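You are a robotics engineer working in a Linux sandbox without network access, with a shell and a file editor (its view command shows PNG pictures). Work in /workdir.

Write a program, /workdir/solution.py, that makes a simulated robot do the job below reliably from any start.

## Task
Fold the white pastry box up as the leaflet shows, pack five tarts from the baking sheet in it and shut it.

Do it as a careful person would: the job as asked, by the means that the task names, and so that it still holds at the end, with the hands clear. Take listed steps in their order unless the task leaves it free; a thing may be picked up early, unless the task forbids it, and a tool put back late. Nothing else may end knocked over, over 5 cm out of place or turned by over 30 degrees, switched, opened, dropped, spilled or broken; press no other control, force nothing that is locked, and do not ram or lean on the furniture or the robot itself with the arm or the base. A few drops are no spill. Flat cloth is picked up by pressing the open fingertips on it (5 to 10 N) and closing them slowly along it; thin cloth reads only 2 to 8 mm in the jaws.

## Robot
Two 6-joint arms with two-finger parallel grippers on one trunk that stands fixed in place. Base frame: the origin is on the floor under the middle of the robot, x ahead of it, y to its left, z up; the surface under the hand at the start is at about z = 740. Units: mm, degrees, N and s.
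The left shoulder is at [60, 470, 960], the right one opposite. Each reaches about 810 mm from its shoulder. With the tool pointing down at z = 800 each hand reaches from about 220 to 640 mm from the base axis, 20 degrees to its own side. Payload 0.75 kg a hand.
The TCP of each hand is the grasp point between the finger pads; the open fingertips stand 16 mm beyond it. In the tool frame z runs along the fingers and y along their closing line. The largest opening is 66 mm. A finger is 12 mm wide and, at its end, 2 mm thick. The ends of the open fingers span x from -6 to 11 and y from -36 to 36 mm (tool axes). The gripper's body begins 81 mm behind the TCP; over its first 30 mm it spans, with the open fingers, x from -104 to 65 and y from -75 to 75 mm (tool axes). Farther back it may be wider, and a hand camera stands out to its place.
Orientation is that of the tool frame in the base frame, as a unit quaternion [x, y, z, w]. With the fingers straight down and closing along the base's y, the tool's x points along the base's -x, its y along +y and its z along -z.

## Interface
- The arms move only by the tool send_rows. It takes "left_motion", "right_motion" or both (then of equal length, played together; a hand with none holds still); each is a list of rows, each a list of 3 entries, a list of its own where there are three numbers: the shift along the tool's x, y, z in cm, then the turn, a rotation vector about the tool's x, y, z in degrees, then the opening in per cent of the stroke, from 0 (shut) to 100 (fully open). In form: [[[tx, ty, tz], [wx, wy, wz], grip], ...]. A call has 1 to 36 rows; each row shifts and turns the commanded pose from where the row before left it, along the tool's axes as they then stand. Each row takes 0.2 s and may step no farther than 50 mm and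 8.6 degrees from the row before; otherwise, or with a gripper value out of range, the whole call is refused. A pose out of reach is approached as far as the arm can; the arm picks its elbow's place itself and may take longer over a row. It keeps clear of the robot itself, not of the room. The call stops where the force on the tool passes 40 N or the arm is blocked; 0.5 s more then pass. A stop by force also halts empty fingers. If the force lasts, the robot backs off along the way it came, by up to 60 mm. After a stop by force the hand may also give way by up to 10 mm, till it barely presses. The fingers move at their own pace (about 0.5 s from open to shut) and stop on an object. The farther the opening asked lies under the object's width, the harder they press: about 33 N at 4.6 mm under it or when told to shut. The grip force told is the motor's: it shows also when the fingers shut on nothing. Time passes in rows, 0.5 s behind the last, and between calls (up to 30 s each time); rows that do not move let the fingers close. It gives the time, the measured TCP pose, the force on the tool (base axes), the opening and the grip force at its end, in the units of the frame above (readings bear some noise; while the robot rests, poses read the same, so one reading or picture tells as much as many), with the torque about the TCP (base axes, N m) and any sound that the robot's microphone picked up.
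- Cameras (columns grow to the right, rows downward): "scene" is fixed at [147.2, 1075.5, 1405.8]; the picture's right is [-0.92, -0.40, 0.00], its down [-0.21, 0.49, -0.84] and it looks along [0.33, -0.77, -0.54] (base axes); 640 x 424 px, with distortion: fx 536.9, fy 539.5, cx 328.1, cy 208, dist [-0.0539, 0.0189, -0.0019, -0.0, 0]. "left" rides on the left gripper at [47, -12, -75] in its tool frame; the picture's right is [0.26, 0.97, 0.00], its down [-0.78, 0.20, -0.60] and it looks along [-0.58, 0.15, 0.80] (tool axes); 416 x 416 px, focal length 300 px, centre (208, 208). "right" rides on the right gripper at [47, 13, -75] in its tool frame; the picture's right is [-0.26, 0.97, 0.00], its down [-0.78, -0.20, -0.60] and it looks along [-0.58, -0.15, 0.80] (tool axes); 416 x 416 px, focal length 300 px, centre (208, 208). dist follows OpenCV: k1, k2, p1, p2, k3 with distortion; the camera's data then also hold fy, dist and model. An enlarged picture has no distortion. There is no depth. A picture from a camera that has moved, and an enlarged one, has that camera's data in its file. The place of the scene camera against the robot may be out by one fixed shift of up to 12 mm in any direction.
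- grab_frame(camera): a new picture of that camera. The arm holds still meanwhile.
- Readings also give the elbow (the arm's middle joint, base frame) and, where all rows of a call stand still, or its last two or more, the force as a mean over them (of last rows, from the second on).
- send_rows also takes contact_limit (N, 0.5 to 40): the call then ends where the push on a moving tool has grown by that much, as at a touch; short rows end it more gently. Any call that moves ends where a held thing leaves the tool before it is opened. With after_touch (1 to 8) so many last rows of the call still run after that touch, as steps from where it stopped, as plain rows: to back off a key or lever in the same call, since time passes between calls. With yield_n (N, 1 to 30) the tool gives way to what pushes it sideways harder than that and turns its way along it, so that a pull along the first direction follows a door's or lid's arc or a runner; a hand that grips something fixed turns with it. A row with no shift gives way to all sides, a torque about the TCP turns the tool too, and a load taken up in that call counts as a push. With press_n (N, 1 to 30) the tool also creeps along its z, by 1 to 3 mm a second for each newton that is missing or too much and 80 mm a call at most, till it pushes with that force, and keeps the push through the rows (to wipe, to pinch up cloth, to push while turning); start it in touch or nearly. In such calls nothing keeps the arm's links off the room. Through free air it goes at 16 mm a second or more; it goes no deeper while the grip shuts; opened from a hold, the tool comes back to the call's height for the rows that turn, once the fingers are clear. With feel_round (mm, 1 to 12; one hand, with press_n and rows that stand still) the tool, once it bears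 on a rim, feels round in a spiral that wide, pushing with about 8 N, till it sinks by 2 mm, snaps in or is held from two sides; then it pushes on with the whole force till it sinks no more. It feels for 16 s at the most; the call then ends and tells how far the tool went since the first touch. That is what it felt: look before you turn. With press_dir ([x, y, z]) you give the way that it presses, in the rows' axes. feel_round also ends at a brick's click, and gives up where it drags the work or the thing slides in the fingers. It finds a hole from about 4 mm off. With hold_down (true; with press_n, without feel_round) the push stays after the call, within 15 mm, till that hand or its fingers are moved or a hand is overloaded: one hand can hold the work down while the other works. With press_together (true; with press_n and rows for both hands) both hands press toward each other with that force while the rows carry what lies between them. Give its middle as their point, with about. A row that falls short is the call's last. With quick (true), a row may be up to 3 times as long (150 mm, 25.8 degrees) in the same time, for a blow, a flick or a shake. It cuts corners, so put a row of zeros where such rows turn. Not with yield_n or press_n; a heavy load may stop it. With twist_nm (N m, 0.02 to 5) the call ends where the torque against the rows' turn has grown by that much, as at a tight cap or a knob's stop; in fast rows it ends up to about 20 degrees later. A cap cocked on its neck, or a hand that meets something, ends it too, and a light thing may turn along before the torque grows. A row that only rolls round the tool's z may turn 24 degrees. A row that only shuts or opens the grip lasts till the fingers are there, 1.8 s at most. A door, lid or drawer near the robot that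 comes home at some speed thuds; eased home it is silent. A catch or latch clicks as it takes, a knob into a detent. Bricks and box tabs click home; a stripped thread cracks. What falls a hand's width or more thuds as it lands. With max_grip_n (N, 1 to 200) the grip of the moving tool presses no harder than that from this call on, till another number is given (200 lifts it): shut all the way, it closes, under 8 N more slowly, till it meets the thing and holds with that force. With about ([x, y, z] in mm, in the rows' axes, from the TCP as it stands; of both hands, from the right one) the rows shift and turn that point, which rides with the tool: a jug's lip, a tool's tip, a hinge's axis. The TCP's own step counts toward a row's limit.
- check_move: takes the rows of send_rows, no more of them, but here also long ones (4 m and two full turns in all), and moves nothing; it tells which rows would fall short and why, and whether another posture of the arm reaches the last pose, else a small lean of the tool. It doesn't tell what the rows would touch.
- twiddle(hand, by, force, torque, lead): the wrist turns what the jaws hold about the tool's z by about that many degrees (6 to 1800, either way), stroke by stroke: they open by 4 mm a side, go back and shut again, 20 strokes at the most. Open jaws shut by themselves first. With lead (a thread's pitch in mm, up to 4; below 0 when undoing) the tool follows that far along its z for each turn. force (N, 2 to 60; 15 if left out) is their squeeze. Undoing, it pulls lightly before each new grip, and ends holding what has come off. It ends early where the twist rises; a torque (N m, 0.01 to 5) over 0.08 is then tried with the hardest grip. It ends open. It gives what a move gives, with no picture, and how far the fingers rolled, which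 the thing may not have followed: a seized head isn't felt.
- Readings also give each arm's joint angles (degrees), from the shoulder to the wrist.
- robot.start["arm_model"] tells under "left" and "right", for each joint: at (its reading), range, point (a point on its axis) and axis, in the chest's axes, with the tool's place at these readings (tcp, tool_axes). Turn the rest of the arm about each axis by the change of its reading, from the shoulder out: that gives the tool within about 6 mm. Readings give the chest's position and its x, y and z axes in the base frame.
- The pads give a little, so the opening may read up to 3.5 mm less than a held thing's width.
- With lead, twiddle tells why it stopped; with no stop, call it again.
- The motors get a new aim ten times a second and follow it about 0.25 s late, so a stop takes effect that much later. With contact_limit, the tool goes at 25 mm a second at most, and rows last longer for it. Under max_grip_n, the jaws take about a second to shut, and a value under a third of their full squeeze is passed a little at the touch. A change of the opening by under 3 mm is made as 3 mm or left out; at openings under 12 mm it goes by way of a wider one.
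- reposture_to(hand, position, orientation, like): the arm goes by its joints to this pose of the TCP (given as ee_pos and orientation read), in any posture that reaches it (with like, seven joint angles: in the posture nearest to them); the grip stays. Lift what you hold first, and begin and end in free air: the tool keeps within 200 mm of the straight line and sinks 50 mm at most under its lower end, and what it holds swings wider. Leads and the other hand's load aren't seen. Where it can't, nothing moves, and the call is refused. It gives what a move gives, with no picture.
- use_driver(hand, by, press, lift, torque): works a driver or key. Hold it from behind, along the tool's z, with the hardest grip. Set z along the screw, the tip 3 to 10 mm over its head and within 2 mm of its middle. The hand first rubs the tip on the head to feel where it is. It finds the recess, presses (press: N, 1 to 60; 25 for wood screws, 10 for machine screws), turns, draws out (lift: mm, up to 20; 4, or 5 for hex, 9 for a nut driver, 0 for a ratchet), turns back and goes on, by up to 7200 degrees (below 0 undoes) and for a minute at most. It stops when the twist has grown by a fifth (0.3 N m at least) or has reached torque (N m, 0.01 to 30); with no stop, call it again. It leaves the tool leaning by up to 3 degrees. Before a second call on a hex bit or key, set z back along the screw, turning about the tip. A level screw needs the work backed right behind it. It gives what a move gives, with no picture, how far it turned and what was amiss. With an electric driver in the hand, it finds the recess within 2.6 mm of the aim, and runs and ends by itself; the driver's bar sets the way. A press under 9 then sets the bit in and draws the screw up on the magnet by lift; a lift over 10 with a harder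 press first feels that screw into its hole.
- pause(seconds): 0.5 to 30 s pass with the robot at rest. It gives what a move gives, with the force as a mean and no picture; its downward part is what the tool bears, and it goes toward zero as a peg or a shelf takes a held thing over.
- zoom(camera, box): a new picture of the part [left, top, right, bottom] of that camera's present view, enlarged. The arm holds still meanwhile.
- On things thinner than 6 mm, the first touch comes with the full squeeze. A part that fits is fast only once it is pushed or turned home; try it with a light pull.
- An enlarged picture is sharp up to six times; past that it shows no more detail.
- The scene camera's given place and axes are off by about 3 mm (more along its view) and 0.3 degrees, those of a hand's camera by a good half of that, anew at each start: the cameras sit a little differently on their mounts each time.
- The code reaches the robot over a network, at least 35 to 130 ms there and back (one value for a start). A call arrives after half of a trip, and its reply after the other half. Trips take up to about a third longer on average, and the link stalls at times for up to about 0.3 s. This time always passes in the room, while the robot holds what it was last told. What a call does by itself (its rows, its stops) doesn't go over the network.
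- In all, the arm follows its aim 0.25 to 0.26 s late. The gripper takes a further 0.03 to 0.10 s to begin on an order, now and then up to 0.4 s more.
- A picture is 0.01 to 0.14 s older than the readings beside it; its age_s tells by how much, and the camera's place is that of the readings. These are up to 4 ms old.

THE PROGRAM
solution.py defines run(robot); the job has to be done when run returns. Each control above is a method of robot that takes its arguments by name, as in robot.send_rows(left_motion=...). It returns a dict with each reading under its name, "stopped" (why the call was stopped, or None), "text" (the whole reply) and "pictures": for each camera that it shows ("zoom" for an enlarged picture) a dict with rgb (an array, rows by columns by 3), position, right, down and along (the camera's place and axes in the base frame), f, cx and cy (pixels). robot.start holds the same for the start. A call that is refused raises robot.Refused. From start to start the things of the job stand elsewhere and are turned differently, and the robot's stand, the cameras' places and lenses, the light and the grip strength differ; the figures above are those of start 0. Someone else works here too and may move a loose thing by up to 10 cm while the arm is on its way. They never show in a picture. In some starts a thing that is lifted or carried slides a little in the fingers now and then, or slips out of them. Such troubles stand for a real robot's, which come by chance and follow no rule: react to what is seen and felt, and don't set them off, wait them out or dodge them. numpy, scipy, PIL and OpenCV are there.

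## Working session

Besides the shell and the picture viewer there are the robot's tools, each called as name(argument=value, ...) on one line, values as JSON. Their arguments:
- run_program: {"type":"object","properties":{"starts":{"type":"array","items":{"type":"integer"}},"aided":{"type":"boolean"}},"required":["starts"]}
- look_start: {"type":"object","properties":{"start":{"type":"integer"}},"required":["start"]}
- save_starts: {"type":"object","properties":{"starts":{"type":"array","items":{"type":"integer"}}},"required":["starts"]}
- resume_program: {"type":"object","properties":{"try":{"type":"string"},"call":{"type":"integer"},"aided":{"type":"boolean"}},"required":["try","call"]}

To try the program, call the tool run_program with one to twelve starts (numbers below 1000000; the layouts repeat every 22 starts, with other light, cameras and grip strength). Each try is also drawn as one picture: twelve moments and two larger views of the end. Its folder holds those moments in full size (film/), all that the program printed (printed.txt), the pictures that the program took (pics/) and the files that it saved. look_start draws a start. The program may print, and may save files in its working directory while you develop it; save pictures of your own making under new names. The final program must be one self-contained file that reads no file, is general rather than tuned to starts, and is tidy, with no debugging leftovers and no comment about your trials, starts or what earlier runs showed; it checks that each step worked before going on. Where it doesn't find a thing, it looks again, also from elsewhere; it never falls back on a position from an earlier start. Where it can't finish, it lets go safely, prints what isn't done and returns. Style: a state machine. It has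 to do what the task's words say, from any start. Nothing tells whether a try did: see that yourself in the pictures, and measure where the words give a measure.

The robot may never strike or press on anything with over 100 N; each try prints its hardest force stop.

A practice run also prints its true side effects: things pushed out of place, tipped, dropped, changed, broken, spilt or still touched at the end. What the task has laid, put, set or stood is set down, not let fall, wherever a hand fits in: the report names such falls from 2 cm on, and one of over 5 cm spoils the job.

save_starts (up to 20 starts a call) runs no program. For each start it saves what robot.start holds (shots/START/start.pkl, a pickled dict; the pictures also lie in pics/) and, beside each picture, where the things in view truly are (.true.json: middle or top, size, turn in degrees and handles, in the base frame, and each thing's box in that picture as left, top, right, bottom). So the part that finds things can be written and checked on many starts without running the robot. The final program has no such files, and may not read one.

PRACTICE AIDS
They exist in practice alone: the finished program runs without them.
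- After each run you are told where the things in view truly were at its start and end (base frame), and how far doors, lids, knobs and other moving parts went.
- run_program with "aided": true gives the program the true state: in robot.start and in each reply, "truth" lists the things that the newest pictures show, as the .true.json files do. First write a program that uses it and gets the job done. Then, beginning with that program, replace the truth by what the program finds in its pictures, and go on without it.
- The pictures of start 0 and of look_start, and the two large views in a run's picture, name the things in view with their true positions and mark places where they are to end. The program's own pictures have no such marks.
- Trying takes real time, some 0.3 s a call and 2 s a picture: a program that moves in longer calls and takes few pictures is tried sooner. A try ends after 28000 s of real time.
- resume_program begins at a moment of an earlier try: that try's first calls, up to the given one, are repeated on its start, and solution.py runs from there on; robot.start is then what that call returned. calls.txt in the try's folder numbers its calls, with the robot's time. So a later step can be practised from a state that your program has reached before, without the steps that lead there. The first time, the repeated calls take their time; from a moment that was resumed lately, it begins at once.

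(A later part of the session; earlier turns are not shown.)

```bash
cd /workdir; cat src/b_vision.py
```

```text
# ---------------------------------------------------------------- pictures

TART_TOP, TART_RADIUS, SHEET = TABLE + 22, 27.0, np.array([85.0, 125.0])
FINGER_HULL = [(x, y, 18) for x in (-6, 10) for y in (31, 38)] + [(x, y, -45) for x in (-40, 26) for y in (31, 64)]

def sample(image, pixels):
    pixels = pixels.astype(np.float32)
    return cv2.remap(image, pixels[..., 0], pixels[..., 1], cv2.INTER_LINEAR, borderMode=cv2.BORDER_REPLICATE)


class View:
    """A picture, with the measures that tell how well a model's edges lie on it."""

    def __init__(self, camera, picture, mount=None):
        self.camera, self.rgb, self.mount = camera, picture['rgb'], mount
        self.told = from_axes(picture['position'], picture['right'], picture['down'], picture['along'])
        self.focal = np.array([picture['f'], picture.get('fy', picture['f'])])
        self.centre = np.array([picture['cx'], picture['cy']]) - 0.5
        self.size = np.array(self.rgb.shape[1::-1])
        if 'dist' in picture:
            K = np.array([[self.focal[0], 0, self.centre[0]], [0, self.focal[1], self.centre[1]], [0, 0, 1]])
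            self.rgb = cv2.undistort(self.rgb, K, np.array(picture['dist'], float))
        self.light = cv2.GaussianBlur(self.rgb[..., 0].astype(np.float32) + 12, (0, 0), 0.7)
        self.slopes = {}
        soft = cv2.GaussianBlur(self.rgb.astype(np.float32), (0, 0), 1.2) + 8
        self.green = np.float32(np.log(soft[..., 1] ** 2 / (soft[..., 0] * soft[..., 2])) > 0.33)
        dark = np.uint8((soft.max(2) < 0.36 * np.percentile(soft[..., 0], 97)) & (self.green == 0))
        self.dark = np.float32(cv2.dilate(cv2.erode(dark, np.ones((7, 7))), np.ones((13, 13))))

    def slope(self, blur):
        """The direction in which the picture turns lighter, at this blur; short where it hardly does."""
        if blur not in self.slopes:
            smooth = cv2.GaussianBlur(np.log(self.light), (0, 0), blur)
            slope = np.dstack([cv2.Sobel(smooth, cv2.CV_32F, 1, 0), cv2.Sobel(smooth, cv2.CV_32F, 0, 1)]) / 8
            slope /= np.maximum(np.linalg.norm(slope, axis=2, keepdims=True), 0.06 / blur)
            slope[[0, -1]] = slope[:, [0, -1]] = 0
            self.slopes[blur] = slope
        return self.slopes[blur]

    def pixels(self, points):
        return points[..., :2] / np.maximum(points[..., 2:], 1) * self.focal + self.centre

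    def inside(self, points, margin=3):
        pixels = self.pixels(points)
        return (points[..., 2] > 25) & (pixels > margin).all(-1) & (pixels < self.size - 1 - margin).all(-1)

    def normals(self, points, tangent, outward):
        pixels = self.pixels(points)
        along, out = self.pixels(points + tangent) - pixels, self.pixels(points + outward) - pixels
        normal = along[..., ::-1] * (1, -1) / (np.linalg.norm(along, axis=-1, keepdims=True) + 1e-9)
        return normal * np.sign((normal * out).sum(-1, keepdims=True))

    def edges(self, box, angles, skip=()):
        """The model's edge samples in the picture, for the box's pose in the camera's frame.

        Panels that hang on the creases in skip are left out, and so is what the dark hands hide.
        """
        panel, points, tangent, outward, cut = visible_edges(angles, inv(box)[:3, 3])
        points, tangent, outward = apply(box, points), tangent @ box[:3, :3].T, outward @ box[:3, :3].T
        keep = self.inside(points) & ~CARRIED[panel][:, list(skip)].any(1)
        keep[keep] = sample(self.dark, self.pixels(points[None, keep]))[0] < 0.5 if keep.any() else False
        return panel[keep], points[keep], tangent[keep], outward[keep], cut[keep]

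    def support(self, points, tangent, outward, blur=2):
        """From 0 to 1 for each sample: how plainly the picture turns darker outward there."""
        fall = -(sample(self.slope(blur), self.pixels(points)) * self.normals(points, tangent, outward)).sum(-1)
        return np.clip(fall, 0, 1) ** 4

    def evidence(self, box, angles, crease, skip):
        """How much the picture speaks for the panels on this crease: edges for them, bare table against."""
        panel, points, tangent, outward, cut = self.edges(box, angles, skip)
        own = cut & CARRIED[panel, crease]
        if not own.any():
            return 0.0
        bare = sample(self.green, self.pixels((points - 5 * outward)[None, own]))
        return (self.support(points[None, own], tangent[None, own], outward[None, own]) - 0.2 - bare).sum()

    def best_move(self, box, angles, moves, skip, blur=2):
        """The one of these moves (in the camera's frame) that lays the cut edges best on the picture."""
        _, points, tangent, outward, cut = self.edges(box, angles, skip)
        pick = np.nonzero(cut)[0][::max(1, cut.sum() // 150)]
        if not len(pick):
            return np.eye(4)
        R = moves[:, :3, :3].transpose(0, 2, 1)
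        score = self.support(points[pick] @ R + moves[:, None, :3, 3], tangent[pick] @ R, outward[pick] @ R, blur)
        return moves[score.sum(1).argmax()]

    def offsets(self, pixels, normal, cut, reach):
        """How far along each normal the picture's edge lies, and how much that counts."""
        steps = np.arange(-reach - 1, reach + 1.01, 0.5)
        line = pixels[:, None] + steps[:, None] * normal[:, None]
        profile = sum(sample(self.light, line + k * normal[:, None, ::-1] * (1, -1)) for k in (-1.5, 0, 1.5))
        fall = (profile[:, :-2] - profile[:, 2:]) / profile.max(1, keepdims=True)
        fall, steps = np.where(cut[:, None], fall, np.abs(fall)), steps[2:-2]
        before, here, after = fall[:, :-2], fall[:, 1:-1], fall[:, 2:]
        merit = ((here >= before) & (here > after)) * np.minimum(here, 0.12) * np.exp(-0.7 * (steps / reach) ** 2)
        best = np.arange(len(pixels)), merit.argmax(1)
        a, b, c = before[best], here[best], after[best]
        offset = steps[best[1]] + np.clip(0.25 * (a - c) / np.minimum(a - 2 * b + c, -1e-6), -0.5, 0.5)
        return offset, np.clip((b - 0.015) / 0.06, 0, 1) * (merit[best] > 0) * np.where(cut, 1, 0.3)

    def fit(self, box, prior_box, prior_angles, prior_information, skip):
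        """Pull the model's edges onto the picture's. Gives pose, angles, their information and the matches."""
        angles = prior_angles
        for reach in (9, 6, 6, 4, 3, 3, 2.5):
            panel, points, tangent, outward, cut = self.edges(box, angles, skip)
            if len(panel) < 10:
                return None
            normal = self.normals(points, tangent, outward)
            offset, weight = self.offsets(self.pixels(points), normal, cut, reach)
            pull = normal * self.focal / points[:, 2:]
            pull = np.c_[pull, -(pull * points[:, :2]).sum(1) / points[:, 2]]
            frames = box @ panel_frames(angles)
            axes = np.einsum('kij,kj->ki', frames[:, :3, :3], AXES)
            pivots = np.einsum('kij,kj->ki', frames[:, :3, :3], PIVOTS) + frames[:, :3, 3]
            swing = np.einsum('ni,nki->nk', pull, np.cross(axes, points[:, None] - pivots)) * CARRIED[panel]
            J = np.c_[pull, np.cross(points, pull), np.radians(swing)]
            strayed = np.r_[to_twist(box @ inv(prior_box)), angles - prior_angles]
            step = np.zeros(J.shape[1])
            for k in (2, 4, 6, 8):
                trust = J.T * weight / (1 + ((offset - J @ step) / max(0.6, reach / k)) ** 2) ** 2
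                step = np.linalg.solve(trust @ J + prior_information, trust @ offset - prior_information @ strayed)
            box, angles = from_twist(step) @ box, angles + step[6:]
        matched = (np.abs(offset - J @ step) < 1.2) & (weight > 0.2)
        return Fit(box, angles, trust @ J, panel, self.pixels(points), matched)

    def from_above(self, camera, height, low, high, cell):
        """The picture laid on a level plane (rows along y, columns along x), and where it has data."""
        x, y = np.meshgrid(np.arange(low[0], high[0], cell), np.arange(low[1], high[1], cell))
        points = apply(inv(camera), np.dstack([x, y, np.full(x.shape, height)]))
        return sample(self.rgb, self.pixels(points)).astype(np.float32), self.inside(points)


class Fit:
    def __init__(self, box, angles, information, panel, pixels, matched):
        self.box, self.angles, self.information = box, angles, information
        self.panel, self.pixels, self.matched = panel, pixels, matched

    def count(self, name):
        return int(self.matched[self.panel == INDEX[name]].sum())


def find_blank(view, camera):
    """The flat blank's x, y and heading anywhere in the arms' reach, with the share of its outline that shows."""
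    low, high, cell, radius = np.array([-150, -650]), np.array([1050, 950]), 4.0, 80
    top, seen = view.from_above(camera, TABLE + 2 * HALF_CARD, low, high, cell)
    top = cv2.GaussianBlur(top, (0, 0), 0.8) + 8
    greenness = np.log(top[..., 1] ** 2 / (top[..., 0] * top[..., 2]))
    green = (seen & (greenness > 0.3)).astype(np.float32)
    pale = (seen & (greenness < 0.3) & (top[..., 0] > 1.3 * np.median(top[..., 0][green > 0]))).astype(np.float32)
    rows, cols = np.indices(seen.shape)
    shape, in_reach = MASKS.max(0), np.hypot(low[0] + cell * cols - 250, low[1] + cell * rows - 100) < 370
    best = (-np.inf,)
    for heading in range(-180, 180, 3):
        A = rz(heading)[:2, :2] / cell
        body = cv2.warpAffine(shape, np.c_[A, radius - A @ MASK_ORIGIN], (2 * radius + 1,) * 2)
        near = np.ones((7, 7), np.uint8)
        inner, outer = np.float32(body - cv2.erode(body, near)), np.float32(cv2.dilate(body, near) - body)
        score = cv2.filter2D(pale - green, -1, inner - outer + 0.15 * body, borderType=cv2.BORDER_CONSTANT)
        score *= in_reach / (inner + outer + 0.15 * body).sum()
        row, col = np.unravel_index(score.argmax(), score.shape)
        best = max(best, (float(score[row, col]), low[0] + col * cell, low[1] + row * cell, heading))
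    return best[1:], best[0]


def table_map(view, camera, height, middle, reach, cell):
    """The picture round a place, laid flat: its corner, where the open fingers leave it free, and its colours."""
    low = np.asarray(middle[:2]) - reach
    top, seen = view.from_above(camera, height, low, low + 2 * reach, cell)
    if view.camera in HANDS:
        for side in (1, -1):
            finger = [(x, side * y, z) for x, y, z in FINGER_HULL]
            points = apply(camera, apply(inv(view.mount), finger))
            rays = points - camera[:3, 3]
            shadow = camera[:2, 3] + rays[:, :2] * (height - camera[2, 3]) / np.minimum(rays[:, 2:], -1)
            seen &= cv2.fillConvexPoly(np.ones(seen.shape, np.uint8), cv2.convexHull(np.int32((shadow - low) / cell)), 0) > 0
    red, green, blue = np.log(cv2.GaussianBlur(top, (0, 0), 0.8) + 8).transpose(2, 0, 1)
    return low, seen, red - green, 2 * green - red - blue, red


def find_tarts(view, camera, middle, reach=330):
    """The middles of the tarts that show whole, at the height of their rims."""
    low, seen, redness, _, _ = table_map(view, camera, TART_TOP - 2, middle, reach, 1.0)
    pastry = np.float32(seen & (redness > 0.13))
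    distance = np.hypot(*np.mgrid[-33:34, -33:34])
    disc, ring = np.float32(distance < 24), np.float32((distance > 27) & (distance < 33))
    filled = cv2.filter2D(pastry, -1, disc / disc.sum())
    score = filled - 0.5 * cv2.filter2D(pastry, -1, ring / ring.sum()) + cv2.filter2D(np.float32(redness > 0.38) * seen, -1, disc / disc.sum())
    score[filled < 0.9] = 0
    found = []
    while score.max() > 1:
        row, col = np.unravel_index(score.argmax(), score.shape)
        found.append(low + (col, row))
        cv2.circle(score, (int(col), int(row)), 42, 0, -1)
    return found


def sheet_map(view, camera, middle, reach, cell):
    """1 where the baking sheet may lie, -1 on bare table and on card, 0 where the picture does not tell."""
    low, seen, redness, greenness, light = table_map(view, camera, TABLE + 5, middle, reach, cell)
    table = seen & (greenness > 0.25) & (redness < 0)
    card = (light > np.median(light[table] if table.any() else light) + 0.75) & (redness < 0.13)
    return low, np.float32(seen * np.where(table | card, -1, 1))


def find_sheet(view, camera, middle, reach=400):
    """The baking sheet's pose, with the share of its outline that shows."""
    def search(cell, middle, reach, headings):
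        low, kind = sheet_map(view, camera, middle, reach, cell)
        best, grid = (-np.inf,), cell * np.mgrid[-int(165 / cell):int(165 / cell) + 1, -int(165 / cell):int(165 / cell) + 1]
        for heading in headings:
            beyond = (np.abs(np.dstack(grid[::-1]) @ rz(heading)[:2, :2]) - SHEET).max(2)
            band = np.float32(np.clip(-beyond / cell, -1, 1) * (np.abs(beyond) < 3 * cell))
            score = cv2.filter2D(kind, -1, band / np.abs(band).sum(), borderType=cv2.BORDER_CONSTANT)
            row, col = np.unravel_index(score.argmax(), score.shape)
            best = max(best, (float(score[row, col]), *(low + (col * cell, row * cell)), heading))
        return best
    _, x, y, heading = search(4.0, middle, reach, range(0, 180, 3))
    share, x, y, heading = search(1.5, (x, y), 190, heading + np.arange(-3, 3.1, 0.5))
    return pose((x, y, TABLE), rz(heading)), share


def rim_shows(view, camera, rim):
    """Whether the sheet's rim is at this frame, whose y axis points out of the sheet."""
    low, kind = sheet_map(view, camera, rim[:2, 3], 60, 1.0)
    inside, outside = (sample(kind, apply(rim, [[(x, y, 0) for x in range(-25, 26, 5)]])[..., :2] - low).mean() for y in (-6, 10))
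    return inside - outside > 0.8


# ---------------------------------------------------------------- what is known

class Belief:
    """A Kalman filter over the errors of arms and cameras, the box's pose and its creases' angles."""
    OFFSETS = {'left': slice(0, 6), 'right': slice(15, 21)}
    BASE = {'left': slice(6, 9), 'right': slice(21, 24)}
    MOUNT = {'left': slice(9, 15), 'right': slice(24, 30), 'scene': slice(30, 36)}
    BOX, ANGLES = slice(36, 42), slice(42, 42 + len(PANELS))
    VIEW_NOISE = np.r_[[0.3] * 3, np.radians([0.07] * 3), [0.3] * len(PANELS)]

    def __init__(self, start):
        chest = np.array(start['chest position'])
        self.arms = {hand: Kinematics(start['arm_model'][hand], chest) for hand in HANDS}
        self.mounts = {hand: inv(self.arms[hand].tcp) @ View(hand, start['pictures'][hand]).told for hand in HANDS}
        arm = np.r_[np.radians([1, 1, 1, 2, 3, 3]), [4] * 3, [1.7] * 3, np.radians([0.2] * 3)]
        spread = np.r_[arm, arm, [8] * 3, np.radians([0.35] * 3), 1, 1, 0.05, 0.01, 0.01, 1, [0.01] * len(PANELS)]
        self.x, self.P = np.zeros(len(spread)), np.diag(spread ** 2)
        self.x[self.BOX][2] = TABLE + HALF_CARD

    def tool_pose(self, hand, q, x=None):
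        x = self.x if x is None else x
        return pose(x[self.BASE[hand]]) @ self.arms[hand].forward(q + x[self.OFFSETS[hand]])

    def joints_for(self, hand, goal, near):
        offsets = self.x[self.OFFSETS[hand]]
        q, miss = self.arms[hand].inverse(pose(-self.x[self.BASE[hand]]) @ goal, near + offsets)
        return q - offsets, miss

    def camera_pose(self, view, q, x=None):
        x = self.x if x is None else x
        mounted = view.told if q is None else self.tool_pose(view.camera, q, x) @ self.mounts[view.camera]
        return mounted @ from_twist(x[self.MOUNT[view.camera]])

    def box_pose(self, x=None):
        b = (self.x if x is None else x)[self.BOX]
        return pose(b[:3], rz(b[5]) @ ry(b[4]) @ rx(b[3]))

    @property
    def angles(self):
        return self.x[self.ANGLES]

    def angle(self, name):
        return self.angles[INDEX[name]]

    def _reset(self, i, value, spread):
        self.x[i], self.P[i], self.P[:, i] = value, 0, 0
        self.P[i, i] = spread ** 2

    def expect_box(self, x, y, heading, mm, degrees):
        for k, value, spread in ((0, x, mm), (1, y, mm), (5, heading, degrees)):
            self._reset(self.BOX.start + k, value, spread)

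    def doubt_box(self, mm, degrees):
        for k, spread in ((0, mm), (1, mm), (5, degrees)):
            self.P[self.BOX.start + k, self.BOX.start + k] += spread ** 2

    def expect_angle(self, name, value, spread):
        self._reset(self.ANGLES.start + INDEX[name], value, spread)

    def _seen_box(self, view, q, x):
        return inv(self.camera_pose(view, q, x)) @ self.box_pose(x)

    def _sensitivity(self, view, q, x):
        back = inv(self._seen_box(view, q, x))
        H = np.zeros((6 + len(PANELS), len(x)))
        H[6:, self.ANGLES] = np.eye(len(PANELS))
        for i, nudge in enumerate(np.eye(len(x))[:self.ANGLES.start] * 1e-5):
            H[:6, i] = to_twist(self._seen_box(view, q, x + nudge) @ back) / 1e-5
        return H

    def _search_turn(self, view, box, span, skip):
        steps = np.arange(-span, span + 0.01, 0.7)
        turns = rot(np.radians([(a, b, c) for a in steps for b in steps for c in steps[::3]]))
        wrist = np.array([0, 0, -60.0])
        moves = np.array([pose(wrist - R @ wrist, R) for R in turns])
        return view.best_move(box, self.angles, moves, skip) @ box

    def _search_place(self, view, box, mm, degrees, skip):
        steps = np.linspace(-1, 1, 19)
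        while True:
            cell = max(mm, 2 * degrees) / 9
            moves = np.array([pose(turn=rz(turn)) for turn in degrees * steps])[:, None].repeat(len(steps) ** 2, 1)
            moves[:, :, :2, 3] = mm * np.dstack(np.meshgrid(steps, steps)).reshape(-1, 2)
            blur = max(2, round(0.6 * cell * view.focal[0] / np.linalg.norm(box[:3, 3])))
            box = view.best_move(box, self.angles, box @ moves.reshape(-1, 4, 4) @ inv(box), skip, blur) @ box
            if cell < 3:
                return box
            mm, degrees = 2.5 * cell, 1.2 * cell

    def _doubtful(self):
        return np.nonzero(np.diag(self.P)[self.ANGLES] > 4 ** 2)[0]

    def _search_angle(self, shots, boxes, i):
        """The angle of one crease that all pictures together speak for most, with that evidence."""
        values = np.arange(-50 if 'ear' in list(PANELS)[i] else -5, 126, 2.4)
        unlikely = np.minimum((values - self.angles[i]) ** 2 / (2 * np.diag(self.P)[self.ANGLES][i]), 6)
        skip = [j for j in self._doubtful() if j != i]
        scores = [sum(view.evidence(box, np.where(np.arange(len(PANELS)) == i, value, self.angles), i, skip)
                      for (view, _), box in zip(shots, boxes)) for value in values] - unlikely
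        return values[scores.argmax()], scores.max()

    def measure(self, view, q):
        """Fit the box to a picture, leaving out the panels that are in doubt. Gives None if it does not fit."""
        box = prior = self._seen_box(view, q, self.x)
        H = self._sensitivity(view, q, self.x)
        S = H @ self.P @ H.T + np.diag(self.VIEW_NOISE ** 2)
        spread, skip = np.sqrt(np.diag(self.P))[self.BOX], self._doubtful()
        tilt = np.degrees(np.sqrt(np.diag(H[3:6, :36] @ self.P[:36, :36] @ H[3:6, :36].T))).max()
        if tilt > 1.2:
            box = self._search_turn(view, box, 8.4, skip)
        elif spread[:2].max() > 3.5:
            box = self._search_place(view, box, 2 * spread[:2].max(), 2 * spread[5], skip)
        fit = view.fit(box, prior, self.angles.copy(), np.linalg.inv(S), skip)
        return fit if fit and fit.matched.sum() >= max(30, 0.4 * len(fit.matched)) else None

    def survey(self, shots):
        """Learn from pictures of one moment: first the box's place, then the creases in doubt.

        Gives the number of pictures that fit. A crease that none of them shows stays in doubt.
        """
        def learn():
            fitting = 0
            for view, q in shots:
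                fit = self.measure(view, q)
                if fit:
                    self.absorb(view, q, fit)
                    fitting += 1
            return fitting
        fitting, doubtful = learn(), self._doubtful()
        if fitting and len(doubtful):
            boxes = [self._seen_box(view, q, self.x) for view, q in shots]
            for i in doubtful:
                value, evidence = self._search_angle(shots, boxes, i)
                if evidence > 4:
                    self._reset(self.ANGLES.start + i, value, 3)
            fitting = max(fitting, learn())
        return fitting

    def search(self, shots):
        """Survey the box, widening the search till most of the pictures fit. Tells whether they do."""
        x, P = self.x.copy(), self.P.copy()
        for mm, degrees in ((6, 3), (16, 8), (58, 18)):
            self.doubt_box(mm, degrees)
            if self.survey(shots) >= max(2, len(shots) / 2):
                return True
            self.x, self.P = x.copy(), P.copy()
        return False

    def sure(self, name):
        return INDEX[name] not in self._doubtful()

    def absorb(self, view, q, fit):
        """Take a fit into the filter."""
        x = self.x
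        for _ in range(2):
            H = self._sensitivity(view, q, x)
            S = H @ self.P @ H.T + np.diag(self.VIEW_NOISE ** 2)
            gain = self.P @ H.T @ np.linalg.inv(S)
            surprise = np.r_[to_twist(fit.box @ inv(self._seen_box(view, q, x))), fit.angles - x[self.ANGLES]]
            x = self.x + gain @ (surprise + H @ (x - self.x))
        P = self.P - gain @ (S - np.linalg.inv(np.linalg.inv(S) + fit.information)) @ gain.T
        self.x, self.P = x, (P + P.T) / 2
```

run_program(starts=[0,2,4,5,6,8,9,10,12,13,16,17], aided=true)

```text
start 0: the program ran to its end; ended at 1351 s after 932 calls; force stops 0; side effects: tart sheet was pushed out of place; picture: runs/065_start0/film.png
truly, at the start (base frame, mm): white pastry box middle [317.0, 130.0, 741.0], turned -100.0 degrees; tart middle [375.0, -88.0, 753.0], turned -27.0 degrees; white pastry box inside top [319.0, 130.0, 743.0], turned -100.0 degrees; tart middle [314.0, -153.0, 753.0], turned -67.0 degrees; tart middle [299.0, -65.0, 753.0], turned -107.0 degrees; tart middle [452.0, -112.0, 753.0], turned 53.0 degrees; tart middle [390.0, -177.0, 753.0], turned 13.0 degrees; white pastry box back wall middle [413.0, 113.0, 741.0], turned to -0.0 degrees (shut 90.0, open 0.0); white pastry box right side middle [296.0, 10.0, 741.0], turned to 0.0 degrees (shut 90.0, open 0.0); white pastry box right back ear middle [391.0, -6.0, 741.0], turned to 0.0 degrees (shut 90.0, open 0.0); white pastry box front wall middle [222.0, 147.0, 741.0], turned to -0.0 degrees (shut 90.0, open 0.0); white pastry box wall top middle [197.0, 151.0, 741.0], turned to -0.0 degrees (shut 90.0, open 0.0); white pastry box right front ear middle [198.0, 28.0, 741.0], turned to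 -0.0 degrees (shut 90.0, open 0.0); white pastry box left side middle [339.0, 250.0, 741.0], turned to 0.0 degrees (shut 90.0, open 0.0); white pastry box lid middle [503.0, 97.0, 741.0], turned to -0.0 degrees (shut 90.0, open 0.0); white pastry box left back ear middle [433.0, 233.0, 741.0], turned to 0.0 degrees (shut 90.0, open 0.0)
truly, at the end (base frame, mm): white pastry box middle [380.0, -126.0, 741.0], turned 1.0 degrees; tart middle [398.0, -160.0, 752.0], turned -36.0 degrees; white pastry box inside top [380.0, -125.0, 743.0], turned 1.0 degrees; tart middle [336.0, -164.0, 752.0], turned 27.0 degrees; tart middle [322.0, -102.0, 752.0], turned -89.0 degrees; tart middle [436.0, -105.0, 752.0], turned -8.0 degrees; tart middle [379.0, -86.0, 752.0], turned 70.0 degrees; white pastry box wall top middle [381.0, -197.0, 787.0], turned to 88.8 degrees (shut 90.0, open 0.0); white pastry box lid flap middle [379.0, -73.0, 924.0], turned to 19.1 degrees (shut 90.0, open 0.0); white pastry box front wall middle [381.0, -201.0, 764.0], turned to 89.3 degrees (shut 90.0, open 0.0); white pastry box inner wall middle [381.0, -194.0, 765.0], turned to 90.3 degrees (shut 90.0, open 0.0); white pastry box left lid wing middle [284.0, -62.0, 841.0], turned to 89.4 degrees (shut 90.0, open 0.0); white pastry box left side middle [281.0, -128.0, 764.0], turned to 90.4 degrees (shut 90.0, open 0.0); white pastry box lid middle [379.0, -43.0, 843.0], turned to 54.3 degrees (shut 90.0, open 0.0); baking sheet middle [467.0, -292.0, 744.0], turned -88.0 degrees; white pastry box left back ear middle [306.0, -56.0, 764.0], turned to 88.3 degrees (shut 90.0, open 0.0)
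truly, parts that move: white pastry box back wall turns from 90 (shut) to 0 (open) degrees: -0 at the start, -0.7 to 90.6 on the way, 51.6 at the end; white pastry box right side turns from 90 (shut) to 0 (open) degrees: 0 at the start, 0 to 146.8 on the way, 89.1 at the end; white pastry box right back ear turns from 90 (shut) to 0 (open) degrees: 0 at the start, -27.9 to 155.4 on the way, 89.2 at the end; white pastry box front wall turns from 90 (shut) to 0 (open) degrees: -0 at the start, -0.6 to 90.8 on the way, 89.3 at the end; white pastry box wall top turns from 90 (shut) to 0 (open) degrees: -0 at the start, -0.1 to 98.4 on the way, 88.8 at the end; white pastry box right front ear turns from 90 (shut) to 0 (open) degrees: -0 at the start, -27.9 to 154.8 on the way, 89.6 at the end; white pastry box left side turns from 90 (shut) to 0 (open) degrees: 0 at the start, 0 to 157.9 on the way, 90.4 at the end; white pastry box lid turns from 90 (shut) to 0 (open) degrees: -0 at the start, -0.1 to 91.7 on the way, 54.3 at the end

start 2: the program ran to its end; ended at 1201 s after 843 calls; force stops 0; side effects: gizzada broken; tart sheet was pushed out of place; picture: runs/065_start2/film.png
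truly, at the start (base frame, mm): white pastry box middle [387.0, 241.0, 741.0], turned -88.0 degrees; tart middle [484.0, -177.0, 753.0], turned -16.0 degrees; white pastry box inside top [388.0, 241.0, 743.0], turned -88.0 degrees; tart middle [478.0, -97.0, 753.0], turned -96.0 degrees; tart middle [401.0, -143.0, 753.0], turned -56.0 degrees; tart middle [396.0, -63.0, 753.0], turned -136.0 degrees; tart middle [473.0, -17.0, 753.0], turned -176.0 degrees; white pastry box front wall middle [290.0, 238.0, 741.0], turned to -0.0 degrees (shut 90.0, open 0.0); white pastry box wall top middle [264.0, 238.0, 741.0], turned to -0.0 degrees (shut 90.0, open 0.0); white pastry box right side middle [390.0, 120.0, 741.0], turned to 0.0 degrees (shut 90.0, open 0.0); white pastry box inner wall middle [239.0, 237.0, 741.0], turned to 0.0 degrees (shut 90.0, open 0.0); white pastry box right front ear middle [291.0, 117.0, 741.0], turned to -0.0 degrees (shut 90.0, open 0.0); white pastry box back wall middle [483.0, 244.0, 741.0], turned to -0.0 degrees (shut 90.0, open 0.0); white pastry box left side middle [383.0, 363.0, 741.0], turned to 0.0 degrees (shut 90.0, open 0.0); white pastry box left front ear middle [284.0, 360.0, 741.0], turned to -0.0 degrees (shut 90.0, open 0.0); white pastry box right back ear middle [486.0, 123.0, 741.0], turned to 0.0 degrees (shut 90.0, open 0.0)
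truly, at the end (base frame, mm): white pastry box middle [372.0, -95.0, 741.0], turned -1.0 degrees; tart middle [390.0, -121.0, 752.0], turned 39.0 degrees; white pastry box inside top [372.0, -93.0, 743.0], turned -1.0 degrees; tart middle [331.0, -122.0, 752.0], turned -53.0 degrees; tart middle [306.0, -75.0, 750.0], turned 68.0 degrees; tart middle [311.0, -68.0, 765.0], turned -16.0 degrees; tart middle [429.0, -76.0, 752.0], turned -98.0 degrees; white pastry box lid flap middle [374.0, 104.0, 893.0], turned to 45.3 degrees (shut 90.0, open 0.0); white pastry box wall top middle [372.0, -166.0, 787.0], turned to 88.3 degrees (shut 90.0, open 0.0); white pastry box front wall middle [372.0, -169.0, 764.0], turned to 89.3 degrees (shut 90.0, open 0.0); white pastry box inner wall middle [372.0, -162.0, 765.0], turned to 90.8 degrees (shut 90.0, open 0.0); white pastry box left lid wing middle [280.0, 49.0, 837.0], turned to 90.6 degrees (shut 90.0, open 0.0); white pastry box right front ear middle [442.0, -166.0, 764.0], turned to 89.6 degrees (shut 90.0, open 0.0); white pastry box left side middle [273.0, -94.0, 764.0], turned to 89.8 degrees (shut 90.0, open 0.0); white pastry box lid middle [374.0, 59.0, 823.0], turned to 5.1 degrees (shut 90.0, open 0.0); baking sheet middle [465.0, -296.0, 744.0], turned -92.0 degrees
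truly, parts that move: white pastry box front wall turns from 90 (shut) to 0 (open) degrees: -0 at the start, -0 to 90.6 on the way, 89.3 at the end; white pastry box wall top turns from 90 (shut) to 0 (open) degrees: -0 at the start, -0 to 98.3 on the way, 88.3 at the end; white pastry box right side turns from 90 (shut) to 0 (open) degrees: 0 at the start, 0 to 153.2 on the way, 89.6 at the end; white pastry box inner wall turns from 90 (shut) to 0 (open) degrees: 0 at the start, 0 to 109.5 on the way, 90.8 at the end; white pastry box right front ear turns from 90 (shut) to 0 (open) degrees: -0 at the start, -53.3 to 153.9 on the way, 89.6 at the end; white pastry box back wall turns from 90 (shut) to 0 (open) degrees: -0 at the start, -0.7 to 90.6 on the way, 42.8 at the end; white pastry box left side turns from 90 (shut) to 0 (open) degrees: 0 at the start, 0 to 152.4 on the way, 89.8 at the end; white pastry box left front ear turns from 90 (shut) to 0 (open) degrees: -0 at the start, -50.3 to 152.5 on the way, 89.6 at the end

start 4: the program ran to its end; ended at 1242 s after 880 calls; force stops 3, the hardest at 40 N; side effects: gizzada broken; gizzada broken; gizzada broken; gizzada broken; tart sheet was pushed out of place; gizzada was dropped, not set down; picture: runs/065_start4/film.png
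truly, at the start (base frame, mm): white pastry box middle [365.0, 339.0, 741.0], turned -87.0 degrees; tart middle [331.0, -10.0, 753.0], turned -164.0 degrees; white pastry box inside top [367.0, 339.0, 743.0], turned -87.0 degrees; tart middle [424.0, -140.0, 753.0], turned 36.0 degrees; tart middle [466.0, -61.0, 753.0], turned 76.0 degrees; tart middle [378.0, -75.0, 753.0], turned 116.0 degrees; tart middle [419.0, 4.0, 753.0], turned 156.0 degrees; baking sheet middle [410.0, -52.0, 744.0], turned 36.0 degrees; white pastry box right side middle [370.0, 218.0, 741.0], turned to 0.0 degrees (shut 90.0, open 0.0); white pastry box right front ear middle [271.0, 214.0, 741.0], turned to -0.0 degrees (shut 90.0, open 0.0); white pastry box right back ear middle [466.0, 222.0, 741.0], turned to 0.0 degrees (shut 90.0, open 0.0); white pastry box front wall middle [268.0, 335.0, 741.0], turned to -0.0 degrees (shut 90.0, open 0.0); white pastry box wall top middle [243.0, 334.0, 741.0], turned to -0.0 degrees (shut 90.0, open 0.0); white pastry box back wall middle [462.0, 344.0, 741.0], turned to -0.0 degrees (shut 90.0, open 0.0); white pastry box inner wall middle [217.0, 333.0, 741.0], turned to 0.0 degrees (shut 90.0, open 0.0); white pastry box right lid wing middle [561.0, 236.0, 741.0], turned to 0.0 degrees (shut 90.0, open 0.0)
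truly, at the end (base frame, mm): white pastry box middle [375.0, -103.0, 741.0], turned 0.0 degrees; tart middle [382.0, -122.0, 747.0], turned -179.0 degrees; white pastry box inside top [375.0, -101.0, 743.0], turned 0.0 degrees; tart middle [381.0, -117.0, 752.0], turned 86.0 degrees; tart middle [373.0, -102.0, 765.0], turned -97.0 degrees; tart middle [432.0, -102.0, 743.0], turned 84.0 degrees; tart middle [447.0, -137.0, 758.0], turned 8.0 degrees; white pastry box lid flap middle [375.0, 94.0, 894.0], turned to 45.4 degrees (shut 90.0, open 0.0); white pastry box wall top middle [375.0, -174.0, 787.0], turned to 88.3 degrees (shut 90.0, open 0.0); white pastry box front wall middle [375.0, -177.0, 764.0], turned to 89.3 degrees (shut 90.0, open 0.0); white pastry box inner wall middle [375.0, -170.0, 765.0], turned to 90.8 degrees (shut 90.0, open 0.0); white pastry box left side middle [275.0, -103.0, 764.0], turned to 89.2 degrees (shut 90.0, open 0.0); white pastry box left lid wing middle [280.0, 39.0, 838.0], turned to 91.0 degrees (shut 90.0, open 0.0); white pastry box right front ear middle [445.0, -174.0, 764.0], turned to 89.6 degrees (shut 90.0, open 0.0); white pastry box lid middle [375.0, 50.0, 824.0], turned to 5.7 degrees (shut 90.0, open 0.0); baking sheet middle [466.0, -299.0, 744.0], turned 89.0 degrees
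truly, parts that move: white pastry box right side turns from 90 (shut) to 0 (open) degrees: 0 at the start, 0 to 153.6 on the way, 89.7 at the end; white pastry box right front ear turns from 90 (shut) to 0 (open) degrees: -0 at the start, -54.6 to 154.7 on the way, 89.6 at the end; white pastry box right back ear turns from 90 (shut) to 0 (open) degrees: 0 at the start, -54.6 to 154.4 on the way, 89.9 at the end; white pastry box front wall turns from 90 (shut) to 0 (open) degrees: -0 at the start, -0 to 90.6 on the way, 89.3 at the end; white pastry box wall top turns from 90 (shut) to 0 (open) degrees: -0 at the start, -0 to 98.4 on the way, 88.3 at the end; white pastry box back wall turns from 90 (shut) to 0 (open) degrees: -0 at the start, -0.8 to 90.6 on the way, 43.1 at the end; white pastry box inner wall turns from 90 (shut) to 0 (open) degrees: 0 at the start, -0.1 to 109.5 on the way, 90.8 at the end; white pastry box right lid wing turns from 90 (shut) to 0 (open) degrees: 0 at the start, 0 to 90.9 on the way, 90.4 at the end

start 5: the program ran to its end; ended at 1055 s after 713 calls; force stops 0; side effects: none; picture: runs/065_start5/film.png
truly, at the start (base frame, mm): white pastry box middle [396.0, 208.0, 741.0], turned -77.0 degrees; tart middle [370.0, -147.0, 753.0], turned -7.0 degrees; white pastry box inside top [398.0, 208.0, 743.0], turned -77.0 degrees; tart middle [286.0, -117.0, 753.0], turned -47.0 degrees; tart middle [428.0, -92.0, 753.0], turned 73.0 degrees; tart middle [402.0, -7.0, 753.0], turned 113.0 degrees; tart middle [344.0, -62.0, 753.0], turned 33.0 degrees; white pastry box front wall middle [302.0, 186.0, 741.0], turned to -0.0 degrees (shut 90.0, open 0.0); white pastry box wall top middle [277.0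, 180.0, 741.0], turned to -0.0 degrees (shut 90.0, open 0.0); white pastry box right front ear middle [327.0, 67.0, 741.0], turned to -0.0 degrees (shut 90.0, open 0.0); white pastry box inner wall middle [252.0, 174.0, 741.0], turned to 0.0 degrees (shut 90.0, open 0.0); white pastry box right side middle [424.0, 89.0, 741.0], turned to 0.0 degrees (shut 90.0, open 0.0); baking sheet middle [371.0, -91.0, 744.0], turned -47.0 degrees; white pastry box left front ear middle [271.0, 303.0, 741.0], turned to -0.0 degrees (shut 90.0, open 0.0); white pastry box back wall middle [490.0, 230.0, 741.0], turned to -0.0 degrees (shut 90.0, open 0.0); white pastry box right back ear middle [517.0, 112.0, 741.0], turned to 0.0 degrees (shut 90.0, open 0.0)
truly, at the end (base frame, mm): white pastry box middle [377.0, 152.0, 741.0], turned -1.0 degrees; white pastry box left back ear middle [304.0, 224.0, 764.0], turned to 89.4 degrees (shut 90.0, open 0.0); white pastry box back wall middle [378.0, 227.0, 764.0], turned to 87.2 degrees (shut 90.0, open 0.0); white pastry box lid middle [377.0, 159.0, 786.0], turned to 92.8 degrees (shut 90.0, open 0.0); white pastry box left lid wing middle [282.0, 157.0, 769.0], turned to 90.2 degrees (shut 90.0, open 0.0); white pastry box left side middle [278.0, 153.0, 764.0], turned to 89.9 degrees (shut 90.0, open 0.0); white pastry box wall top middle [376.0, 81.0, 787.0], turned to 89.2 degrees (shut 90.0, open 0.0); white pastry box lid flap middle [376.0, 89.0, 768.0], turned to 86.6 degrees (shut 90.0, open 0.0); white pastry box right lid wing middle [471.0, 155.0, 769.0], turned to 91.0 degrees (shut 90.0, open 0.0); white pastry box inner wall middle [376.0, 85.0, 765.0], turned to 89.9 degrees (shut 90.0, open 0.0); white pastry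 box front wall middle [376.0, 78.0, 764.0], turned to 89.3 degrees (shut 90.0, open 0.0); baking sheet middle [375.0, -91.0, 744.0], turned -47.0 degrees; white pastry box right side middle [476.0, 151.0, 764.0], turned to 89.8 degrees (shut 90.0, open 0.0)
truly, parts that move: white pastry box front wall turns from 90 (shut) to 0 (open) degrees: -0 at the start, -0 to 90.6 on the way, 89.3 at the end; white pastry box wall top turns from 90 (shut) to 0 (open) degrees: -0 at the start, -0 to 98.5 on the way, 89.2 at the end; white pastry box right front ear turns from 90 (shut) to 0 (open) degrees: -0 at the start, -59.9 to 149.3 on the way, 89.6 at the end; white pastry box inner wall turns from 90 (shut) to 0 (open) degrees: 0 at the start, 0 to 109 on the way, 89.9 at the end; white pastry box right side turns from 90 (shut) to 0 (open) degrees: 0 at the start, 0 to 155.1 on the way, 89.8 at the end; white pastry box left front ear turns from 90 (shut) to 0 (open) degrees: -0 at the start, -59.1 to 151.8 on the way, 89.6 at the end; white pastry box back wall turns from 90 (shut) to 0 (open) degrees: -0 at the start, -0.7 to 90.6 on the way, 87.2 at the end; white pastry box right back ear turns from 90 (shut) to 0 (open) degrees: 0 at the start, -59.8 to 151.1 on the way, 89.4 at the end

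start 6: the program ran to its end; ended at 1120 s after 746 calls; force stops 0; side effects: none; picture: runs/065_start6/film.png
truly, at the start (base frame, mm): white pastry box middle [377.0, 318.0, 741.0], turned -90.0 degrees; tart middle [514.0, -13.0, 753.0], turned -53.0 degrees; white pastry box inside top [378.0, 318.0, 743.0], turned -90.0 degrees; tart middle [489.0, -99.0, 753.0], turned -13.0 degrees; tart middle [455.0, 41.0, 753.0], turned -133.0 degrees; tart middle [430.0, -45.0, 753.0], turned -93.0 degrees; tart middle [572.0, -68.0, 753.0], turned 27.0 degrees; baking sheet middle [487.0, -43.0, 744.0], turned -133.0 degrees; white pastry box right front ear middle [278.0, 197.0, 741.0], turned to -0.0 degrees (shut 90.0, open 0.0); white pastry box right side middle [377.0, 197.0, 741.0], turned to 0.0 degrees (shut 90.0, open 0.0); white pastry box right back ear middle [473.0, 197.0, 741.0], turned to 0.0 degrees (shut 90.0, open 0.0); white pastry box front wall middle [280.0, 318.0, 741.0], turned to -0.0 degrees (shut 90.0, open 0.0); white pastry box wall top middle [254.0, 318.0, 741.0], turned to -0.0 degrees (shut 90.0, open 0.0); white pastry box inner wall middle [229.0, 318.0, 741.0], turned to 0.0 degrees (shut 90.0, open 0.0); white pastry box back wall middle [474.0, 318.0, 741.0], turned to -0.0 degrees (shut 90.0, open 0.0); white pastry box right lid wing middle [568.0, 207.0, 741.0], turned to 0.0 degrees (shut 90.0, open 0.0)
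truly, at the end (base frame, mm): white pastry box middle [378.0, 205.0, 741.0], turned -1.0 degrees; white pastry box left back ear middle [306.0, 277.0, 764.0], turned to 89.4 degrees (shut 90.0, open 0.0); white pastry box left lid wing middle [284.0, 210.0, 773.0], turned to 90.5 degrees (shut 90.0, open 0.0); white pastry box lid middle [378.0, 212.0, 789.0], turned to 90.5 degrees (shut 90.0, open 0.0); white pastry box left side middle [279.0, 206.0, 764.0], turned to 90.0 degrees (shut 90.0, open 0.0); white pastry box back wall middle [379.0, 280.0, 764.0], turned to 87.0 degrees (shut 90.0, open 0.0); white pastry box wall top middle [377.0, 134.0, 787.0], turned to 88.5 degrees (shut 90.0, open 0.0); white pastry box left front ear middle [306.0, 135.0, 764.0], turned to 89.6 degrees (shut 90.0, open 0.0); white pastry box lid flap middle [377.0, 142.0, 774.0], turned to 88.4 degrees (shut 90.0, open 0.0); white pastry box right back ear middle [453.0, 274.0, 764.0], turned to 89.4 degrees (shut 90.0, open 0.0); white pastry box inner wall middle [377.0, 137.0, 765.0], turned to 90.6 degrees (shut 90.0, open 0.0); white pastry box front wall middle [377.0, 130.0, 764.0], turned to 89.3 degrees (shut 90.0, open 0.0); white pastry box right lid wing middle [473.0, 207.0, 773.0], turned to 89.7 degrees (shut 90.0, open 0.0); white pastry box right side middle [477.0, 203.0, 764.0], turned to 89.9 degrees (shut 90.0, open 0.0); baking sheet middle [489.0, -44.0, 744.0], turned -133.0 degrees
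truly, parts that move: white pastry box right front ear turns from 90 (shut) to 0 (open) degrees: -0 at the start, -63.3 to 152.2 on the way, 89.6 at the end; white pastry box right side turns from 90 (shut) to 0 (open) degrees: 0 at the start, 0 to 156.2 on the way, 89.9 at the end; white pastry box right back ear turns from 90 (shut) to 0 (open) degrees: 0 at the start, -63.3 to 153.6 on the way, 89.4 at the end; white pastry box front wall turns from 90 (shut) to 0 (open) degrees: -0 at the start, -0 to 90.6 on the way, 89.3 at the end; white pastry box wall top turns from 90 (shut) to 0 (open) degrees: -0 at the start, -0 to 98.5 on the way, 88.5 at the end; white pastry box inner wall turns from 90 (shut) to 0 (open) degrees: 0 at the start, 0 to 108 on the way, 90.6 at the end; white pastry box back wall turns from 90 (shut) to 0 (open) degrees: -0 at the start, -0.7 to 90.6 on the way, 87 at the end; white pastry box right lid wing turns from 90 (shut) to 0 (open) degrees: 0 at the start, 0 to 90.6 on the way, 89.7 at the end

start 8: the program ran to its end; ended at 1028 s after 646 calls; force stops 0; side effects: none; picture: runs/065_start8/film.png
truly, at the start (base frame, mm): white pastry box middle [300.0, 224.0, 741.0], turned -100.0 degrees; tart middle [382.0, -93.0, 753.0], turned -103.0 degrees; white pastry box inside top [302.0, 224.0, 743.0], turned -100.0 degrees; tart middle [519.0, -140.0, 753.0], turned 17.0 degrees; tart middle [470.0, -77.0, 753.0], turned -63.0 degrees; tart middle [422.0, -13.0, 753.0], turned -143.0 degrees; tart middle [431.0, -157.0, 753.0], turned -23.0 degrees; white pastry box right side middle [278.0, 104.0, 741.0], turned to 0.0 degrees (shut 90.0, open 0.0); white pastry box right back ear middle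 [373.0, 87.0, 741.0], turned to 0.0 degrees (shut 90.0, open 0.0); white pastry box back wall middle [396.0, 207.0, 741.0], turned to -0.0 degrees (shut 90.0, open 0.0); white pastry box right front ear middle [181.0, 123.0, 741.0], turned to -0.0 degrees (shut 90.0, open 0.0); white pastry box right lid wing middle [468.0, 80.0, 741.0], turned to 0.0 degrees (shut 90.0, open 0.0); white pastry box front wall middle [205.0, 242.0, 741.0], turned to -0.0 degrees (shut 90.0, open 0.0); white pastry box lid middle [486.0, 190.0, 741.0], turned to -0.0 degrees (shut 90.0, open 0.0); white pastry box wall top middle [180.0, 246.0, 741.0], turned to -0.0 degrees (shut 90.0, open 0.0); baking sheet middle [439.0, -101.0, 744.0], turned -143.0 degrees
truly, at the end (base frame, mm): white pastry box middle [371.0, 152.0, 741.0], turned 0.0 degrees; white pastry box left back ear middle [297.0, 223.0, 764.0], turned to 89.4 degrees (shut 90.0, open 0.0); white pastry box back wall middle [371.0, 228.0, 764.0], turned to 87.1 degrees (shut 90.0, open 0.0); white pastry box lid middle [371.0, 160.0, 787.0], turned to 92.1 degrees (shut 90.0, open 0.0); white pastry box left lid wing middle [276.0, 156.0, 770.0], turned to 91.0 degrees (shut 90.0, open 0.0); white pastry box left side middle [272.0, 152.0, 764.0], turned to 90.0 degrees (shut 90.0, open 0.0); white pastry box wall top middle [371.0, 81.0, 787.0], turned to 87.4 degrees (shut 90.0, open 0.0); white pastry box lid flap middle [371.0, 90.0, 770.0], turned to 87.3 degrees (shut 90.0, open 0.0); white pastry box left front ear middle [300.0, 81.0, 764.0], turned to 89.6 degrees (shut 90.0, open 0.0); white pastry box right lid wing middle [465.0, 157.0, 770.0], turned to 90.5 degrees (shut 90.0, open 0.0); white pastry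 box inner wall middle [371.0, 85.0, 765.0], turned to 91.7 degrees (shut 90.0, open 0.0); white pastry box front wall middle [371.0, 78.0, 764.0], turned to 89.3 degrees (shut 90.0, open 0.0); white pastry box right side middle [470.0, 152.0, 764.0], turned to 89.9 degrees (shut 90.0, open 0.0); baking sheet middle [438.0, -101.0, 744.0], turned -143.0 degrees
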